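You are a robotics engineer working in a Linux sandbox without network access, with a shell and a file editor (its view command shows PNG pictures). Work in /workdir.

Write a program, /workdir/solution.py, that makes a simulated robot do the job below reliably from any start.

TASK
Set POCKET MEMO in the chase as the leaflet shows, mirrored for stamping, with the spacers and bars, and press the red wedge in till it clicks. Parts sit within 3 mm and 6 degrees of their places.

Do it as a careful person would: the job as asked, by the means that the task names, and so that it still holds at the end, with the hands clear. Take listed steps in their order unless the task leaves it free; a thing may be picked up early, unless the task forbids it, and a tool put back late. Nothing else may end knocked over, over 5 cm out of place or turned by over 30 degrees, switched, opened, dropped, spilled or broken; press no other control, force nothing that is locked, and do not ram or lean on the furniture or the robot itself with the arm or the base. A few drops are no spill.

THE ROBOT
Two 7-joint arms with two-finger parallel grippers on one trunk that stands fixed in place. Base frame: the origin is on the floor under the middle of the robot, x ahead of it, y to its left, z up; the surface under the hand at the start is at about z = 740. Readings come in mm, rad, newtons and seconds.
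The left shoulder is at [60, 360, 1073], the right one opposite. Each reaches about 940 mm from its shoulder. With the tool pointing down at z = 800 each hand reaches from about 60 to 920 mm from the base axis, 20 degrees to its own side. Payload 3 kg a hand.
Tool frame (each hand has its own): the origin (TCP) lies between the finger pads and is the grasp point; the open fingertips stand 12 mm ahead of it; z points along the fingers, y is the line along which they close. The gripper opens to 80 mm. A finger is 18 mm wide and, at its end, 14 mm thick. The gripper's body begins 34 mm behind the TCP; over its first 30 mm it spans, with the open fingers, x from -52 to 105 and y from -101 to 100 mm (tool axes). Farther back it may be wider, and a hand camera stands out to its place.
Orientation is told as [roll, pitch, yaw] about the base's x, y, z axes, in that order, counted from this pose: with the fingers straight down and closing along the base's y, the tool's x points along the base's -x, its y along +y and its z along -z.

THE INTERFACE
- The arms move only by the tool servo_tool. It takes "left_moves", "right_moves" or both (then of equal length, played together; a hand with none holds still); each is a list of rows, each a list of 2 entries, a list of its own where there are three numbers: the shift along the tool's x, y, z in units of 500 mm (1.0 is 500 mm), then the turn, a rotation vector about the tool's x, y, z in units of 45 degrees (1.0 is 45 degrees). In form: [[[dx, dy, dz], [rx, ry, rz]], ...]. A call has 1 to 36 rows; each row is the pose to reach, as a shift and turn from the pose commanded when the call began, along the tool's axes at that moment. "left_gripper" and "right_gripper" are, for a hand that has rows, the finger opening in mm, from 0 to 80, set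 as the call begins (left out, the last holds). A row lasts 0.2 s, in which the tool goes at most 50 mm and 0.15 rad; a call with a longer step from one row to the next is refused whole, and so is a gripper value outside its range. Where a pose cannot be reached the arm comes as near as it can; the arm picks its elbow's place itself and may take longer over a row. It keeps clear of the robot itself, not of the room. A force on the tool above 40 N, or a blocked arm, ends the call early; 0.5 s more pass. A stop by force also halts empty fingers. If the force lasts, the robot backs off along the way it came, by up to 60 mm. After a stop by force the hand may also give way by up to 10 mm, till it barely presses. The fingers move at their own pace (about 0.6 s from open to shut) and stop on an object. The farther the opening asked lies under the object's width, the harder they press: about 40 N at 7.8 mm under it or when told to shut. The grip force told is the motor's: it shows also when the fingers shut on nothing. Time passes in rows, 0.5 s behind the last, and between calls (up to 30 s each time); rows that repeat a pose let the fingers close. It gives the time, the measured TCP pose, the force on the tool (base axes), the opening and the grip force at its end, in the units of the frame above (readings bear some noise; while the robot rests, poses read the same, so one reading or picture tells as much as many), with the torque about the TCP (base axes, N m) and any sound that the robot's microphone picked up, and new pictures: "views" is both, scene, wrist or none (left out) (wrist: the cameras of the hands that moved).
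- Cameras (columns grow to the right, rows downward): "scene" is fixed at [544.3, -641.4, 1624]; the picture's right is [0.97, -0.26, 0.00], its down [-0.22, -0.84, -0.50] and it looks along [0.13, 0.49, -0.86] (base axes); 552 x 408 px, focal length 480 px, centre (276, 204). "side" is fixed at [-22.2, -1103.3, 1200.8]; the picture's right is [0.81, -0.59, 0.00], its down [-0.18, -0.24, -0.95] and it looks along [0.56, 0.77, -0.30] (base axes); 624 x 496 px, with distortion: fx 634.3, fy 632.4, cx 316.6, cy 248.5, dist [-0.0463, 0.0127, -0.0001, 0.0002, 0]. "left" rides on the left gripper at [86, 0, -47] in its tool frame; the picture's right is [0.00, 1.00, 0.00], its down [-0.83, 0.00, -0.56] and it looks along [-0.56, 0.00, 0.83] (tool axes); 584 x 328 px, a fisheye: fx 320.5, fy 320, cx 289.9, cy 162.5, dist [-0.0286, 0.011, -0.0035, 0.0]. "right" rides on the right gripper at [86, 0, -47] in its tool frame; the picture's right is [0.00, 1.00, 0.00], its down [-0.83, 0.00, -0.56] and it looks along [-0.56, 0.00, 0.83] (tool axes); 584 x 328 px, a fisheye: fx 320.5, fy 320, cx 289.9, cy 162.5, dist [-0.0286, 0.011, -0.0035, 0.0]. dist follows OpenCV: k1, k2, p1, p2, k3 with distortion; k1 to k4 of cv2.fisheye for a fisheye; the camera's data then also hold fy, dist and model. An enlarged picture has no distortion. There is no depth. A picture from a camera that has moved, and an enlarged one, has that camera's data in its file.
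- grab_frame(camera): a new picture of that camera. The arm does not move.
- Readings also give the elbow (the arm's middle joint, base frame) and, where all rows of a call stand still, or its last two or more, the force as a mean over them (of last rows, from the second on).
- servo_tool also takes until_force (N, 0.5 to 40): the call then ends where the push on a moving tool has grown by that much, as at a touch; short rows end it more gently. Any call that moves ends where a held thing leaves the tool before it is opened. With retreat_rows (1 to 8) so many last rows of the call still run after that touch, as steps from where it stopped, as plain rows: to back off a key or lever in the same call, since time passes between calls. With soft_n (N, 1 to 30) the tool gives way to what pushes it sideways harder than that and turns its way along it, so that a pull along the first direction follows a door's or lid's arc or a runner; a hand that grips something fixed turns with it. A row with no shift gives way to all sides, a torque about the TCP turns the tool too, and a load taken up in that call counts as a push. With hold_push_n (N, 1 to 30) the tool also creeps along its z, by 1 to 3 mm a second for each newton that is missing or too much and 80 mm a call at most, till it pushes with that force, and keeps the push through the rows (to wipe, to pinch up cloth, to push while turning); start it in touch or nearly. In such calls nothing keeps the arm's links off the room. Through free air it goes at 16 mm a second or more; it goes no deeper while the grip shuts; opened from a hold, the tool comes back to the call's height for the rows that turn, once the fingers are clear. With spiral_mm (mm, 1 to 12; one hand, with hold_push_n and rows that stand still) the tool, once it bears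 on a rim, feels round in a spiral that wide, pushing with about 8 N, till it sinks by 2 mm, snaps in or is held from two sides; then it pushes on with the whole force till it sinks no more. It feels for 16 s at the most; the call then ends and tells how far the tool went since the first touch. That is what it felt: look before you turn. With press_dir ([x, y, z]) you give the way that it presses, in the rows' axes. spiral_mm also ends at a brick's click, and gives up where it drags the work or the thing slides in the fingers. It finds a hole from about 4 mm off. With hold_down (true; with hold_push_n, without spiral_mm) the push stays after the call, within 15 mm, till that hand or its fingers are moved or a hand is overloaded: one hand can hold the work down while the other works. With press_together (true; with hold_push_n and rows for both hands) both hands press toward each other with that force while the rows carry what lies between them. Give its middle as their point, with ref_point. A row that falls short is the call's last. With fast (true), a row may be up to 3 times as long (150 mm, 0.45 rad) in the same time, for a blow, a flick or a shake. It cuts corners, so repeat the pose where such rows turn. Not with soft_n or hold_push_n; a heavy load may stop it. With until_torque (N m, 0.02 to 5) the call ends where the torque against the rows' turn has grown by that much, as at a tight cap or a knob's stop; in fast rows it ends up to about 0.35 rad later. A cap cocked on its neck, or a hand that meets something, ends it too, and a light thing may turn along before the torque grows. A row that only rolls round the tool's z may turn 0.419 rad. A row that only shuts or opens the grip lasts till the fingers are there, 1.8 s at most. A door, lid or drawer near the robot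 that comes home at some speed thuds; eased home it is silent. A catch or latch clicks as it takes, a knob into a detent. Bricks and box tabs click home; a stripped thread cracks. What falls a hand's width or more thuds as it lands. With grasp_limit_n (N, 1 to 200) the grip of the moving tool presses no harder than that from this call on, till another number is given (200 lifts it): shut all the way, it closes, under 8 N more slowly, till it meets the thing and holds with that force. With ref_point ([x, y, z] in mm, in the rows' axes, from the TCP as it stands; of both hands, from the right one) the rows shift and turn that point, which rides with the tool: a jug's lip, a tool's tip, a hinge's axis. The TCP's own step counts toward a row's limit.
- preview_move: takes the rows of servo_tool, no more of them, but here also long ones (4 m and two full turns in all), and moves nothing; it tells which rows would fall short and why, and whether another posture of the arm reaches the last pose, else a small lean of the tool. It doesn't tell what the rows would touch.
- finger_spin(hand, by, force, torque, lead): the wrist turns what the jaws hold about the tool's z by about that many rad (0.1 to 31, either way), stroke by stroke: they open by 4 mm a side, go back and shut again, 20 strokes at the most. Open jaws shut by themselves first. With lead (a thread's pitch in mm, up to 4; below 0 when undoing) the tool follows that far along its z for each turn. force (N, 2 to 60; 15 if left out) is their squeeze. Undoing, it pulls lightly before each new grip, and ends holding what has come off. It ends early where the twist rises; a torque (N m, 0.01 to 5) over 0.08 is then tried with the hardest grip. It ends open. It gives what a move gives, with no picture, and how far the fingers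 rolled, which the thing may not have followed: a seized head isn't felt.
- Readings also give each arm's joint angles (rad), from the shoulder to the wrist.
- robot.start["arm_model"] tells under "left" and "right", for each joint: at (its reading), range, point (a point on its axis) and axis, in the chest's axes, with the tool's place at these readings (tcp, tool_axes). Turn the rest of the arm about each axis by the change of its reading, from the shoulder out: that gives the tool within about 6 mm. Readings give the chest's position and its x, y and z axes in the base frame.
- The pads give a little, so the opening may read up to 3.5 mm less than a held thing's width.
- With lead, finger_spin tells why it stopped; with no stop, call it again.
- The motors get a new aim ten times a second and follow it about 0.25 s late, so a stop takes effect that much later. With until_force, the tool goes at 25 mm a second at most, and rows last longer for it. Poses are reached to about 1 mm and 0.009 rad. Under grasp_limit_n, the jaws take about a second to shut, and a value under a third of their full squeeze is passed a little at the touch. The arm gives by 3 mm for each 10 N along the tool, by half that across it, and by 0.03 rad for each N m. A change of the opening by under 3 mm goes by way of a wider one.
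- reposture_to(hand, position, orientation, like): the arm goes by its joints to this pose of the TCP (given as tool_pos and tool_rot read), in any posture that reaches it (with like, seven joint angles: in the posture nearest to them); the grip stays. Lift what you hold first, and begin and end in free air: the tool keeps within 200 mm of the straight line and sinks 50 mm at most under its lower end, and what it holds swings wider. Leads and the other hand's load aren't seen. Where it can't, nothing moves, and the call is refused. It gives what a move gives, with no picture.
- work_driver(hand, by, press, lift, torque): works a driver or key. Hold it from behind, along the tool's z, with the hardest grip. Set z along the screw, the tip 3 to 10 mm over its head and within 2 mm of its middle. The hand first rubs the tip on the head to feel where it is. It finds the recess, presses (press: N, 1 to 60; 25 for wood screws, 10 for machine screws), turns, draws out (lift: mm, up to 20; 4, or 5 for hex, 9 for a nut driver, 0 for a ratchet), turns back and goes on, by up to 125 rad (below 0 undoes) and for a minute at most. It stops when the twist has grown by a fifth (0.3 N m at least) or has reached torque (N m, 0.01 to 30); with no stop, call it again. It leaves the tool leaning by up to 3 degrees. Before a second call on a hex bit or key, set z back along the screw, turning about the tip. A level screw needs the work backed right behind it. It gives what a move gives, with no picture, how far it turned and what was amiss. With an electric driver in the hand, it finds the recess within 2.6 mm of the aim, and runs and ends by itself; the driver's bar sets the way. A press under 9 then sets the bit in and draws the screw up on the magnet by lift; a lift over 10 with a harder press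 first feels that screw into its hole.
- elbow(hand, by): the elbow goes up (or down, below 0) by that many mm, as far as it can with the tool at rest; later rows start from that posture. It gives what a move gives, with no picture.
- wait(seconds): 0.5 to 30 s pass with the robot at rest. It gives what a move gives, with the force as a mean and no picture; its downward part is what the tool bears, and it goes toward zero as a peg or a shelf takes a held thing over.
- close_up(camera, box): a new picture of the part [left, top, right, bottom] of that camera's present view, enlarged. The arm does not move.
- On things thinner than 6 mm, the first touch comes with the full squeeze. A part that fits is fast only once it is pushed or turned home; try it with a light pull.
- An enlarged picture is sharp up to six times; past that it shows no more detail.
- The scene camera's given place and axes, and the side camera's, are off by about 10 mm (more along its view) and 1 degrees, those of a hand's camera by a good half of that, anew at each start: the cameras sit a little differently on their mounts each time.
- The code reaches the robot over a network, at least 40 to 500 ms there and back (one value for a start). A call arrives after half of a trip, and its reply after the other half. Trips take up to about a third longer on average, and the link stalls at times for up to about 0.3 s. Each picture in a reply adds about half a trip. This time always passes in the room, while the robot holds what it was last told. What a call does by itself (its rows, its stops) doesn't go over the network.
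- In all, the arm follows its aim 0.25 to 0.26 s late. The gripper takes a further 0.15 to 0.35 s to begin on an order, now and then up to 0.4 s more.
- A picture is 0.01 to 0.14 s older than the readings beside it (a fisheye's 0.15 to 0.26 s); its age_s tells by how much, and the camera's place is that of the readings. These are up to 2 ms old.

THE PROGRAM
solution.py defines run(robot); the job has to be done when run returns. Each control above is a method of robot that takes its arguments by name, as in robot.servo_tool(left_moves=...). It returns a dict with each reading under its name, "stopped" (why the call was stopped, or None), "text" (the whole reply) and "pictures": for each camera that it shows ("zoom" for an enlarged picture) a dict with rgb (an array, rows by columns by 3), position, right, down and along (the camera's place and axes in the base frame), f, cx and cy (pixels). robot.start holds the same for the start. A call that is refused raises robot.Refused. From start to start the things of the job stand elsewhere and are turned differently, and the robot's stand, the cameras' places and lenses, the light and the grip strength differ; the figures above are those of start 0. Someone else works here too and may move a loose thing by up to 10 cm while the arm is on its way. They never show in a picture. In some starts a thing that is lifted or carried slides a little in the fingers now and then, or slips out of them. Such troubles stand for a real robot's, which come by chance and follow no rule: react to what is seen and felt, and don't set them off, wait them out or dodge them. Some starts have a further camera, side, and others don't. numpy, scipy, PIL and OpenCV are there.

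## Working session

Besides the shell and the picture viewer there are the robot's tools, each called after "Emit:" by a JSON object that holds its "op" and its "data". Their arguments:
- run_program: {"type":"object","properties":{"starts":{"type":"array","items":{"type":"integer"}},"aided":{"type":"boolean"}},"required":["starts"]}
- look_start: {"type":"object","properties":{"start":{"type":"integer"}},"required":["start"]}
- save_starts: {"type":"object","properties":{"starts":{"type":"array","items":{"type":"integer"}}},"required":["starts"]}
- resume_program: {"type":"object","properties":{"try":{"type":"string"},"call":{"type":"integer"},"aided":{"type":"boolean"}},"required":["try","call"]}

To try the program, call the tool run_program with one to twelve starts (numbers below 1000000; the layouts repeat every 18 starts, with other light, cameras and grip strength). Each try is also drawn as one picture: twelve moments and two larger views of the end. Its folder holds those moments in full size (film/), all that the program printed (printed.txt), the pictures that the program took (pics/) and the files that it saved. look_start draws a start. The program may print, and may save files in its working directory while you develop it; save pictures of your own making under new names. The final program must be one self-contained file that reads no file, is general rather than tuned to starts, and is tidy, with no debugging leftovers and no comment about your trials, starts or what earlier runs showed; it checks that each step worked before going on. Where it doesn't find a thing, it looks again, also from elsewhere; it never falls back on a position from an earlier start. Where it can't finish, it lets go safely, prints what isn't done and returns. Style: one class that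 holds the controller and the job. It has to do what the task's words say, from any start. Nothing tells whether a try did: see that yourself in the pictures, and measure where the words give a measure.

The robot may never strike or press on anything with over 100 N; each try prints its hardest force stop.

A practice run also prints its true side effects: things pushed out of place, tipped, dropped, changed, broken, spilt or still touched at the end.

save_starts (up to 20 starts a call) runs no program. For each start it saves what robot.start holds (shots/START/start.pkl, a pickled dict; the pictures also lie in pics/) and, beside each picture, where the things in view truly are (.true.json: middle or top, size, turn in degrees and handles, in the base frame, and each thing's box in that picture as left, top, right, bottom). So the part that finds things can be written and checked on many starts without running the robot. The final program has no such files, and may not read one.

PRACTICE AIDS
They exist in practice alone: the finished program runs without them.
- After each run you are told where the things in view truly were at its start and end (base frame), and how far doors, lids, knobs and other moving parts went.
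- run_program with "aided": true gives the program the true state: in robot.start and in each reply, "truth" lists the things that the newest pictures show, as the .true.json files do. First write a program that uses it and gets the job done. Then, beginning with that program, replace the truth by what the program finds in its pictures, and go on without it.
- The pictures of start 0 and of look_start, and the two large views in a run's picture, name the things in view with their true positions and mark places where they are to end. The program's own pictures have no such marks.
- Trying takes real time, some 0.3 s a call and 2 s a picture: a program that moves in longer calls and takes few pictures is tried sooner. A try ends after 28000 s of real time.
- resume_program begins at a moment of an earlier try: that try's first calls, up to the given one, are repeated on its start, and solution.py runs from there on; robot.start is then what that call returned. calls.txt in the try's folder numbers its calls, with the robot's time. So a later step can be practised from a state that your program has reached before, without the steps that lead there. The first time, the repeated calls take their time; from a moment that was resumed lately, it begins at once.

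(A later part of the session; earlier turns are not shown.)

```bash
cd /workdir && wc -l src/* && cat src/a_vision.py | head -420
```

```text
  491 src/a_vision.py
  693 src/b_job.py
 1184 total
"""Sets POCKET MEMO in a type chase as the leaflet shows and locks it with the wedge.

Lengths are in mm, angles in rad, and poses are 4 x 4 matrices in the base frame.
A part's frame lies in the middle of its body: x along the line of type, y toward
the head of the letter, z up.  The chase's frame lies in the middle of its floor,
with y toward its tab.
"""
from functools import lru_cache
from itertools import product
from types import SimpleNamespace

import cv2
import numpy as np
from numpy.linalg import inv, norm
from scipy import ndimage
from scipy.optimize import least_squares
from scipy.spatial.transform import Rotation

DEG = np.pi / 180
UP = np.array([0.0, 0.0, 1.0])

# The kit.  N and F are spare sorts, known only so that they are left alone.
SIZE = {
    "P": (15.0, 22, 22), "O": (18.8, 22, 22), "C": (16.6, 22, 22), "K": (17.7, 22, 22),
    "E": (14.0, 22, 22), "T": (15.8, 22, 22), "M": (21.2, 22, 22),
    "N": (19.6, 22, 22), "F": (13.0, 22, 22),
    "spacer": (11.4, 22, 17), "wide bar": (98, 16, 14), "narrow bar": (98, 10, 14),
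    "wedge": (50, 14, 17),
}
RELIEF = 1.3
GLYPH = {  # outlines of the mirrored faces, with the metal to the left
    "P": ["6.3,8.5 -1.2,8.5 -3.7,7.8 -5.5,5.9 -6.3,3 -5.6,.3 -3.5,-1.8 -1.1,-2.4 3.5,-2.4"
          " 3.5,-8.5 6.3,-8.5",
          "3.5,5.7 3.5,.4 -1,.4 -2.8,1.3 -3.4,3 -2.8,4.8 -1,5.7"],
    "O": ["8.1,2.9 7.3,5.7 5.3,7.7 2.6,8.5 -2.6,8.5 -5.3,7.7 -7.3,5.7 -8.1,2.9 -8.1,-2.9"
          " -7.3,-5.7 -5.3,-7.7 -2.6,-8.5 2.6,-8.5 5.3,-7.7 7.3,-5.7 8.1,-2.9",
          "5.3,2.8 5.3,-2.8 4.4,-4.8 2.4,-5.7 -2.4,-5.7 -4.4,-4.8 -5.3,-2.8 -5.3,2.8"
          " -4.4,4.8 -2.4,5.7 2.4,5.7 4.4,4.8"],
    "C": ["7.1,3.6 5.5,6.7 2,8.5 -2.4,8.5 -5.4,6.7 -7.2,3 -4.9,2.1 -3.5,4.7 -1.9,5.7 1.2,5.7"
          " 3.1,5 4.3,3.2 4.3,-3.2 3.1,-5 1.2,-5.7 -1.9,-5.7 -3.5,-4.7 -4.9,-2.1 -7.2,-3"
          " -5.4,-6.7 -2.4,-8.5 2,-8.5 5.5,-6.7 7.1,-3.6"],
    "K": ["7.6,8.5 4.8,8.5 4.8,.9 -4.4,8.5 -7.6,8.5 -7.6,7.5 -.1,1.2 -7.6,-7.5 -7.6,-8.5"
          " -4.8,-8.5 2.1,-.5 4.8,-2.8 4.8,-8.5 7.6,-8.5"],
    "E": ["5.8,8.5 -5.8,8.5 -5.8,5.7 3,5.7 3,1.4 -4.5,1.4 -4.5,-1.4 3,-1.4 3,-5.7 -5.8,-5.7"
          " -5.8,-8.5 5.8,-8.5"],
    "T": ["6.7,8.5 -6.7,8.5 -6.7,5.7 -1.4,5.7 -1.4,-8.5 1.4,-8.5 1.4,5.7 6.7,5.7"],
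    "M": ["9.4,8.4 6.6,8.4 6.5,7.3 0,-1.1 -6.5,7.3 -6.6,8.4 -9.4,8.4 -9.4,-8.5 -6.6,-8.5"
          " -6.6,2.9 0,-5.8 6.6,2.9 6.6,-8.5 9.4,-8.5"],
    "N": ["8.6,8.4 5.8,8.4 5.8,7.6 -5.8,-3.7 -5.8,8.4 -8.6,8.4 -8.6,-8.4 -5.8,-8.4 -5.8,-7.6"
          " 5.8,3.7 5.8,-8.4 8.6,-8.4"],
    "F": ["5.3,8.5 -5.3,8.5 -5.3,5.7 2.5,5.7 2.5,1.4 -4.1,1.4 -4.1,-1.4 2.5,-1.4 2.5,-8.5"
          " 5.3,-8.5"],
}
INNER_WIDTH, INNER_DEPTH, WALL, WALL_HEIGHT, FLOOR_HEIGHT = 99.0, 85.0, 12.0, 11.0, 8.0
GALLEY_WIDTH, GALLEY_FLOOR, GALLEY_RIM = 190.0, 4.0, 9.0
LEAFLET_WIDTH, LEAFLET_LENGTH, LEAFLET_SLOPE = 420.0, 325.0, 55 * DEG

# Weights on the logarithms of red, green and blue under which a material stands out.
BRIGHT, DARK, STEEL, RED, BRASS, GREY = (1, 0, 0), (-1, 0, 0), (0, 0, 1), (1, -1, 0), (1, 0, -1), (-1, 0, 1)
COLOURS = {"spacer": [STEEL, GREY], "narrow bar": [STEEL, GREY], "wide bar": [DARK], "wedge": [RED]}

# The leaflet's steps: the lines from the tab down, each from right to left.
LINES = [["P", "O", "C", "K", "E", "T"], ["wide bar"], ["spacer", "M", "E", "M", "O", "spacer"],
         ["narrow bar"], ["wedge"]]

# The robot.
TIP, PAD_HALF_WIDTH, FINGER_THICKNESS = 12.0, 9.0, 14.5
SWING = 9.0  # how far each finger may swing out as it lets go, whatever opening is asked
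FINGERS_DOWN = np.diag([-1.0, 1.0, -1.0, 1.0])
WRIST_BACK, WRIST_ASIDE, ARM_LENGTH = 207.0, 88.0, 702.0
TABLE_GUESS = 740.0
CARRY_HEIGHT = 70.0


# ---------------------------------------------------------------- geometry

def frame(position=(0, 0, 0), yaw=0.0, pitch=0.0, roll=0.0):
    pose = np.eye(4)
    pose[:3, :3] = Rotation.from_euler("xyz", [roll, pitch, yaw]).as_matrix()
    pose[:3, 3] = position
    return pose


MOUNT = frame((86, 0, -47), yaw=np.pi / 2, roll=-34.3 * DEG)  # the camera on its hand, as drawn
RESTINGS = [frame(), frame(pitch=np.pi / 2), frame(roll=np.pi / 2)]  # a block on its three kinds of face


def apply(pose, points):
    return np.asarray(points, float) @ pose[:3, :3].T + pose[:3, 3]


def nudged(pose, change):
    """The pose shifted by change[:3] and turned about its origin by change[3:], in base axes."""
    result = pose.copy()
    result[:3, 3] += change[:3]
    if len(change) > 3:
        result[:3, :3] = Rotation.from_rotvec(change[3:]).as_matrix() @ pose[:3, :3]
    return result


def heading(vector):
    return np.arctan2(vector[1], vector[0])


def wrap(angle, period=2 * np.pi):
    return (angle + period / 2) % period - period / 2


def hidden(points, eye, solids):
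    """Which points a list of (pose, size) boxes hides from the eye."""
    result = np.zeros(len(points), bool)
    for pose, size in solids:
        start = apply(inv(pose), points)
        ray = apply(inv(pose), eye) - start
        ray = ray / norm(ray, axis=1, keepdims=True) + 1e-9
        half = np.array(size) / 2 - 0.05
        one, other = (-half - start) / ray, (half - start) / ray
        enter, leave = np.minimum(one, other).max(1), np.maximum(one, other).min(1)
        result |= leave > np.maximum(enter, 1.0)
    return result


def clearance(points, solids):
    """The distance of each point from the nearest of the boxes, below zero inside one."""
    result = np.full(np.shape(points)[:-1], np.inf)
    for pose, size in solids:
        beyond = abs((points - pose[:3, 3]) @ pose[:3, :3]) - np.array(size) / 2
        distance = norm(np.maximum(beyond, 0), axis=-1) + np.minimum(beyond.max(-1), 0)
        result = np.minimum(result, distance)
    return result


def placed(pose, solids):
    return [(pose @ local, size) for local, size in solids]


def hand_pose(position, yaw=0.0, tilt=0.0, roll=0.0):
    """A pose of the tool.  A positive tilt lifts the camera's side of the hand."""
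    return frame(position, yaw, tilt, roll) @ FINGERS_DOWN


def finger_points(opening):
    across = [(y, z) for y in (0, 7, FINGER_THICKNESS) for z in (TIP, 4, -5)] + [(21, -14), (27, -23)]
    return np.array([(x * PAD_HALF_WIDTH, side * (opening / 2 + y), z)
                     for x in (-1, 0, 1) for side in (-1, 1) for y, z in across])


BODY_POINTS = np.array([*product((-22, 22), np.linspace(-101, 101, 9), [-35]),
                        *product((-33, 33), (-103, 0, 103), [-100]),
                        *product((-55, 80, 108), (-16, 16), (-40, -82))], float)


def finger_solids(opening):
    solids = []
    for side in (-1, 1):
        solids.append((frame((0, side * (opening / 2 + 8), 1.5)), (19.5, 15.2, 22.5)))
        solids.append((frame((0, side * (opening / 2 + 18), -21)), (23, 20, 32)))
    return solids


# ---------------------------------------------------------------- edge models

def edge_pieces(start, end, faces, polarity, length):
    """Cuts an edge into rows of (start, end, the normals of its two faces, polarity)."""
    start, end = np.array(start, float), np.array(end, float)
    count = max(1, round(norm(end - start) / length))
    inset = min(0.12, 1.5 / norm(end - start))
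    cuts = start + np.linspace(inset, 1 - inset, count + 1)[:, None] * (end - start)
    return [(a, b, *faces, polarity) for a, b in zip(cuts, cuts[1:])]


def box_edges(width, depth, bottom, top, length, polarity=0, hollow=False):
    corners = [(width / 2, depth / 2), (-width / 2, depth / 2), (-width / 2, -depth / 2), (width / 2, -depth / 2)]
    sides = np.array([(0, 1, 0), (-1, 0, 0), (0, -1, 0), (1, 0, 0)]) * (-1 if hollow else 1)
    rows = []
    for i in range(4):
        a, b = corners[i - 1], corners[i]
        rows += edge_pieces((*a, top), (*b, top), (UP, sides[i - 1]), polarity, length)
        if not hollow:
            rows += edge_pieces((*a, bottom), (*b, bottom), (-UP, sides[i - 1]), 0, length)
            rows += edge_pieces((*b, bottom), (*b, top), (sides[i - 1], sides[i]), 0, length)
    return rows


@lru_cache(None)
def model(kind):
    """The edges and the solid boxes of a part or of the chase, in its own frame."""
    if kind == "chase":
        width, depth = INNER_WIDTH + 2 * WALL, INNER_DEPTH + 2 * WALL
        rows = box_edges(width, depth, -FLOOR_HEIGHT, WALL_HEIGHT, 9)
        rows += box_edges(INNER_WIDTH, INNER_DEPTH, 0, WALL_HEIGHT, 9, hollow=True)
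        solids = [(frame((0, 0, -FLOOR_HEIGHT / 2)), (width, depth, FLOOR_HEIGHT)),
                  (frame((0, depth / 2 + 7, -2)), (40, 14, 12))]
        for side in (-1, 1):
            solids.append((frame((side * (width - WALL) / 2, 0, WALL_HEIGHT / 2)), (WALL, depth, WALL_HEIGHT)))
            solids.append((frame((0, side * (depth - WALL) / 2, WALL_HEIGHT / 2)), (width, WALL, WALL_HEIGHT)))
    else:
        width, depth, height = SIZE[kind]
        rows = box_edges(width, depth, -height / 2, height / 2, 3.5 + width / 30, -(kind in GLYPH))
        for outline in outlines(kind):
            points = [(x, y, height / 2 + RELIEF) for x, y in outline]
            for a, b in zip(points, points[1:] + points[:1]):
                if norm(np.subtract(a, b)) > 1.7:
                    rows += edge_pieces(a, b, (UP, UP), 1, 4)
        solids = [(frame(), SIZE[kind])]
    start, end, face, other, polarity = (np.array(column, float) for column in zip(*rows))
    return SimpleNamespace(start=start, end=end, faces=np.stack([face, other], 1), polarity=polarity,
                           solids=solids, radius=norm(start, axis=1).max())


def outlines(kind):
    return [np.array([point.split(",") for point in text.split()], float) for text in GLYPH.get(kind, [])]


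# ---------------------------------------------------------------- fitting models to pictures

def project(view, points):
    local = apply(inv(view.camera), points)
    return view.centre + view.focal * local[..., :2] / np.maximum(local[..., 2:], 1.0)


def scan_edges(view, shape, pose, solids, reach):
    """The contrast across each visible edge of a model, up to reach mm to either side."""
    start, end = apply(pose, shape.start), apply(pose, shape.end)
    eye = view.camera[:3, 3]
    sight = eye - (start + end) / 2
    facing = np.einsum("nij,nj->ni", shape.faces @ pose[:3, :3].T, sight / norm(sight, axis=1, keepdims=True))
    a, b = project(view, start), project(view, end)
    limit = np.array(view.image.shape[1::-1]) - 4
    solids = solids + view.fingers + placed(pose, shape.solids)
    keep = (facing.max(1) > 0.08) & (norm(b - a, axis=1) > 1.5)
    keep &= (np.minimum(a, b) > 3).all(1) & (np.maximum(a, b) < limit).all(1)
    keep &= ~hidden(start, eye, solids) & ~hidden(end, eye, solids)
    if keep.sum() < 6:
        return None
    a, along = a[keep], (b - a)[keep]
    normal = along[:, ::-1] * (1, -1) / norm(along, axis=1, keepdims=True)
    scale = view.focal / max(apply(inv(view.camera), pose[:3, 3])[2], 30)
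    steps = int(2 * max(reach * scale, 2.5))
    offsets = np.arange(-steps, steps + 1) / 2
    grid = (a[:, None, None] + np.linspace(0, 1, 10)[:, None, None] * along[:, None, None]
            + offsets[:, None] * normal[:, None, None]).reshape(-1, len(offsets), 2).astype(np.float32)
    colours = cv2.remap(view.image, grid, None, cv2.INTER_LINEAR, borderMode=cv2.BORDER_REPLICATE)
    colours = colours.reshape(len(a), 10, -1, 3).mean(1)
    slope = 2 * np.gradient(colours, axis=1)
    contrast = norm(slope, axis=2) * (slope[..., 0] * shape.polarity[keep, None] >= 0)
    points = ((start + end) / 2)[keep]
    return SimpleNamespace(points=points, pixels=project(view, points), normal=normal, offsets=offsets,
                           colours=colours, contrast=contrast, scale=scale, outline=facing.min(1)[keep] < 0)


def nearest_edges(scan):
    """The offset in pixels of the likeliest edge in each scanned strip, and a weight for it."""
    contrast, offsets = scan.contrast, scan.offsets
    strength = contrast / (contrast + 5)
    peak = (contrast[:, 1:-1] >= contrast[:, :-2]) & (contrast[:, 1:-1] > contrast[:, 2:])
    merit = peak * (strength * np.exp(-(offsets / offsets[-1]) ** 2))[:, 1:-1]
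    rows, best = np.arange(len(contrast)), merit.argmax(1) + 1
    before, at, after = (contrast[rows, best + k] for k in (-1, 0, 1))
    between = np.clip((before - after) / np.minimum(before - 2 * at + after, -1e-6), -1, 1) / 4
    return offsets[best] + between, strength[rows, best] * (merit.max(1) > 0) * (at > 1.2)


def chase_outline(view, scan, pose):
    """Like nearest_edges, but coarse: where the table's colour gives way to the chase's grey."""
    inward = np.sign(((project(view, pose[:3, 3]) - scan.pixels) * scan.normal).sum(1))
    rise = ndimage.gaussian_filter1d(np.log(scan.colours + 12) @ GREY, 3, order=1) * inward[:, None]
    outer = (abs(apply(inv(pose), scan.points)[:, :2]) > (INNER_WIDTH / 2 + 5, INNER_DEPTH / 2 + 5)).any(1)
    return scan.offsets[rise.argmax(1)], 1.0 * (scan.outline & outer)


def edge_motion(view, scan, origin):
    """How far each scanned edge moves in the picture for a small shift and turn of its model."""
    moves = [np.broadcast_to(axis, scan.points.shape) for axis in np.eye(3)]
    moves += [np.cross(axis, scan.points - origin) for axis in np.eye(3)]
    return np.stack([((project(view, scan.points + 1e-3 * move) - scan.pixels) * scan.normal).sum(1) * 1e3
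                     for move in moves], 1)


def fit(views, kind, pose, solids=(), reach=4.0, turn=8 * DEG, axes=np.eye(3), slack=(0.7, 0.002)):
    """Lays a model's edges on those in the views; gives the pose and the share of edges found.

    The pose is searched along the first two axes and about the third.  Slack is how far
    (mm, rad) it may be expected to lie out of that plane.
    """
    shape, solids = model(kind), list(solids)
    basis = np.kron(np.eye(2), axes)
    lost = SimpleNamespace(pose=pose, share=0.0, found=0, sought=0)
    step = max(0.3, reach / 12)
    shifts = np.linspace(-reach, reach, 2 * round(reach / step) + 1)
    turns = np.linspace(-turn, turn, 2 * min(12, int(np.ceil(turn * shape.radius / step / 1.5))) + 1)
    trials = np.array([(x, y, 0, 0, 0, angle) for x, y, angle in product(shifts, shifts, turns)]) @ basis.T
    votes = np.zeros(len(trials))
    for view in views:
        scan = scan_edges(view, shape, pose, solids, 1.5 * reach + turn * shape.radius)
        if scan:
            strength = scan.contrast / (scan.contrast + 6)
            strength = ndimage.maximum_filter1d(strength, 2 * round(step * scan.scale) + 1, axis=1)
            index = np.rint(2 * edge_motion(view, scan, pose[:3, 3]) @ trials.T).astype(int)
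            index = np.clip(index + len(scan.offsets) // 2, 0, len(scan.offsets) - 1)
            votes += np.take_along_axis(strength, index, 1).sum(0)
    pose = nudged(pose, trials[votes.argmax()])

    prior = basis @ np.diag(np.array([3, 3, slack[0], slack[1], slack[1], 0.2]) ** -2.0) @ basis.T
    moved = np.zeros(6)
    for width in (2 * step, 0.5, 0.35, 0.3, 0.3):
        matrix, pull, found, sought = prior.copy(), -prior @ moved, 0, 0
        for view in views:
            scan = scan_edges(view, shape, pose, solids, width)
            if scan:
                offset, weight = nearest_edges(scan)
                motion = edge_motion(view, scan, pose[:3, 3])
                found += ((weight > 0) & (abs(offset) < max(1.0, 0.17 * scan.scale))).sum()
                sought += len(offset)
                weight = weight / (1 + (2.5 * offset / scan.offsets[-1]) ** 2)
                matrix += motion.T @ (motion * weight[:, None])
                pull += motion.T @ (offset * weight)
        if not sought:
            return lost
        change = np.linalg.solve(matrix, pull)
        pose, moved = nudged(pose, change), moved + change
    return SimpleNamespace(pose=pose, share=found / sought, found=found, sought=sought)


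def fit_mount(views, mount, chase, floor=None):
    """Finds how a camera sits on its hand, and where the chase lies, from several views of it.

    With the felt height of the chase's floor, it refines an earlier result.
    """
    def unpack(x):
        seat = mount @ nudged(frame(), x[:6])
        for view in views:
            view.camera = view.tool @ seat
        return seat, nudged(chase, (*x[6:9], 0, 0, x[9]))

    def misfit(x):
        pose = unpack(x)[1]
        errors = [((project(view, apply(pose, points)) - pixels) * normal).sum(1) * weight
                  for view, points, pixels, normal, weight in edges]
        height = x[8] / 3 if floor is None else (pose[2, 3] - floor) * 4
        return np.concatenate(errors + [x[:3] / 8, x[3:6] / 0.02, [height]])

    state = np.zeros(10)
    if floor is not None:
        state[8] = floor - chase[2, 3]
        state[:3] = -state[8] * mount[2, :3]
    for reach in (25, 15, 8, 4, 1.5, 0.7, 0.7, 0.7) if floor is None else (1.5, 0.7, 0.7):
        pose = unpack(state)[1]
        edges = []
        for view in views:
            scan = scan_edges(view, model("chase"), pose, [], reach)
            if scan:
                offset, weight = chase_outline(view, scan, pose) if reach > 2 else nearest_edges(scan)
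                edges.append((view, apply(inv(pose), scan.points), scan.pixels + offset[:, None] * scan.normal,
                              scan.normal, np.sqrt(weight)))
        state = least_squares(misfit, state, loss="soft_l1" if reach > 10 else "cauchy", f_scale=max(0.5, reach / 5),
                              x_scale=[1, 1, 1, .01, .01, .01, 1, 1, 1, .01]).x
    seat, pose = unpack(state)
    return seat, fit(views, "chase", pose, reach=0.6, turn=0)


# ---------------------------------------------------------------- finding things in pictures

def top_view(view, centre, half, step):
    """The logarithm of the view's colours on a level square (columns along x); NaN where unseen."""
    ticks = np.arange(-round(half / step), round(half / step) + 1) * step
    points = np.stack([*np.meshgrid(ticks, ticks), np.zeros((len(ticks),) * 2)], -1) + centre
    blur = 0.4 * step * view.focal / norm(view.camera[:3, 3] - centre)
    image = np.log(cv2.GaussianBlur(view.image, (0, 0), max(blur - 0.4, 0.1)) + 12)
    for pose, size in view.fingers:
        corners = apply(pose, np.array(list(product((-0.55, 0.55), repeat=3))) * size)
        cv2.fillConvexPoly(image, cv2.convexHull(project(view, corners).astype(np.int32)), (np.nan,) * 3)
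    return cv2.remap(image, project(view, points).astype(np.float32), None, cv2.INTER_LINEAR,
                     borderValue=(np.nan,) * 3)


def pattern(width, depth, polygons, step):
    """A picture of polygons (ones) on a rectangle of ground (zeros), columns along x."""
    count = np.array([round(width / step), round(depth / step)])
    fine = np.zeros(8 * count[::-1], np.uint8)
    cv2.fillPoly(fine, [np.rint(np.array(p) * 8 / step + 4 * count - 0.5).astype(np.int32) for p in polygons], 255)
    coarse = cv2.resize(fine.astype(np.float32) / 255, tuple(count), interpolation=cv2.INTER_AREA)
    return cv2.GaussianBlur(coarse, (0, 0), 0.6)


def rectangle(width, depth, y=0.0):
    return np.array([(1, 1), (-1, 1), (-1, -1), (1, -1)]) * (width / 2, depth / 2) + (0, y)


def match(top, centre, step, colour, patterns, yaws, least, faint=0.1):
    """Where named patterns show in a top view, as (score, name, pose), the best first.

    Contrast below about faint counts for little.
    """
    image = (top @ np.array(colour, np.float32))
    middle = (len(image) - 1) / 2
    side = int(1.42 * len(image))
    chequer = (np.indices((side, side)).sum(0) % 2 * 2 - 1).astype(np.float32)
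    hits = []
    for yaw in yaws:
        turn = frame(yaw=yaw)[:2, :2]
        turned = cv2.warpAffine(image, np.c_[turn, middle - turn @ np.full(2, (side - 1) / 2)], (side, side),
                                flags=cv2.INTER_LINEAR | cv2.WARP_INVERSE_MAP, borderValue=np.nan)
        left, upper, width, height = cv2.boundingRect(np.isfinite(turned).astype(np.uint8))
        turned = np.where(np.isfinite(turned), turned + faint * chequer, np.nanmean(image) + 2 * chequer)
        turned = turned[upper:upper + height, left:left + width].astype(np.float32)
        for name, picture in patterns.items():
            if height <= len(picture) or width <= picture.shape[1]:
                continue
            score = cv2.matchTemplate(turned, picture, cv2.TM_CCOEFF_NORMED)
            for row, column in np.argwhere((score > least) & (score == cv2.dilate(score, np.ones((9, 9))))):
                pixel = np.array([left + column, upper + row]) + (np.array(picture.shape[::-1]) - side) / 2
                hits.append((score[row, column], name, frame(centre + (*(turn @ pixel * step), 0), yaw)))
    return sorted(hits, key=lambda hit: -hit[0])


def distinct(hits, distance):
    kept = []
    for hit in hits:
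        if all(norm(hit[2][:2, 3] - other[2][:2, 3]) > distance for other in kept):
```

```bash
cd /workdir && sed -n '421,900p' src/a_vision.py
```

```text
            kept.append(hit)
    return kept


def along_sight(view, point, height):
    """The place at that height on the line of sight through a point."""
    eye = view.camera[:3, 3]
    return eye + (point - eye) * (height - eye[2]) / (point[2] - eye[2])


def find_chase(top, centre, step, yaws):
    """The rough pose of the chase in a top view, or None."""
    width, depth = INNER_WIDTH + 2 * WALL, INNER_DEPTH + 2 * WALL
    shape = {"chase": pattern(width + 20, depth + 20, [rectangle(width + 2, depth + 2)], step)}
    hits = match(top, centre, step, np.add(GREY, np.multiply(DARK, 0.4)), shape, yaws, 0.55)
    return hits[0][2] if hits else None


def find_galleys(top, centre, step):
    shape = {"galley": pattern(GALLEY_WIDTH + 24, GALLEY_WIDTH + 24, [rectangle(GALLEY_WIDTH, GALLEY_WIDTH)], step)}
    hits = match(top, centre, step, GREY, shape, np.arange(-45, 45, 2) * DEG, 0.6)
    return [pose for _, _, pose in distinct(hits, 150)]


def find_leaflet(top, centre, step, chase):
    """The middle of the leaflet's lower edge, with y pointing away from the chase, or None."""
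    shape = {"foot": pattern(LEAFLET_WIDTH + 50, 36, [rectangle(LEAFLET_WIDTH, 18, 9)], step)}
    yaws = heading(chase[:, 0]) + np.arange(-40, 40, 1.5) * DEG
    for _, _, pose in match(top, centre, step, STEEL, shape, yaws, 0.5):
        if 90 < apply(inv(chase), pose[:3, 3])[1] < 330:
            return pose
    return None


def find_types(view, centre, half, table):
    """Upright types within half of centre, as (score, letter, pose of the face at a nominal height)."""
    def search(middle, reach, step, turn, least):
        faces = {letter: pattern(SIZE[letter][0] - 0.5, 21, outlines(letter), step) for letter in GLYPH}
        return match(top_view(view, middle, reach, step), middle, step, BRIGHT, faces,
                     np.arange(0, 360, turn) * DEG, least, faint=0.12)

    rough = distinct(search(np.array([*centre[:2], table + 25]), half, 1.0, 15, 0.62), 9)
    hits = [hit for _, _, pose in rough for hit in search(pose[:3, 3], 20, 0.4, 5, 0.74)[:1]]
    return distinct(sorted(hits, key=lambda hit: -hit[0]), 9)


def extent(kind, pose):
    """How far a part reaches along the base axes."""
    return abs(pose[:3, :3]) @ SIZE[kind]


def find_blocks(view, centre, half, table, kind):
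    """Likely places of a plain block, as (score, index of its resting, pose of the top face)."""
    step, turn = (1.0, 15) if max(SIZE[kind]) < 30 else (1.5, 4)
    middle = np.array([*centre[:2], table + 15])
    top = top_view(view, middle, half, step)
    sizes = {index: extent(kind, rest)[:2] for index, rest in enumerate(RESTINGS) if extent(kind, rest)[2] < 30}
    faces = {index: pattern(*size + 10, [rectangle(*size)], step) for index, size in sizes.items()}
    outward = np.array([(1, 0), (-1, 0)] + [(0, 1), (0, -1)] * 3)
    stations = outward / 2 + [(x, 0) for x in (0, 0, -0.3, -0.3, 0, 0, 0.3, 0.3)]
    hits = []
    for colour in COLOURS.get(kind, [BRASS]):
        image = cv2.GaussianBlur(top @ np.array(colour, np.float32), (3, 3), 0)
        for score, index, pose in match(top, middle, step, colour, faces, np.arange(0, 180, turn) * DEG, 0.4, 0.06):
            spots = stations * sizes[index] + np.array([-3, 2.5, 5, 9])[:, None, None] * outward
            pixels = (spots @ pose[:2, :2].T + pose[:2, 3] - middle[:2]) / step + (len(top) - 1) / 2
            inside, *around = ndimage.map_coordinates(image, pixels.T[::-1], order=0, cval=np.nan).T
            least = np.min(inside - np.min(around, axis=0))
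            if least > 0:
                hits.append((score * least / (least + 0.04), index, pose))
    return distinct(sorted(hits, key=lambda hit: -hit[0]), 0.3 * max(SIZE[kind]))
```

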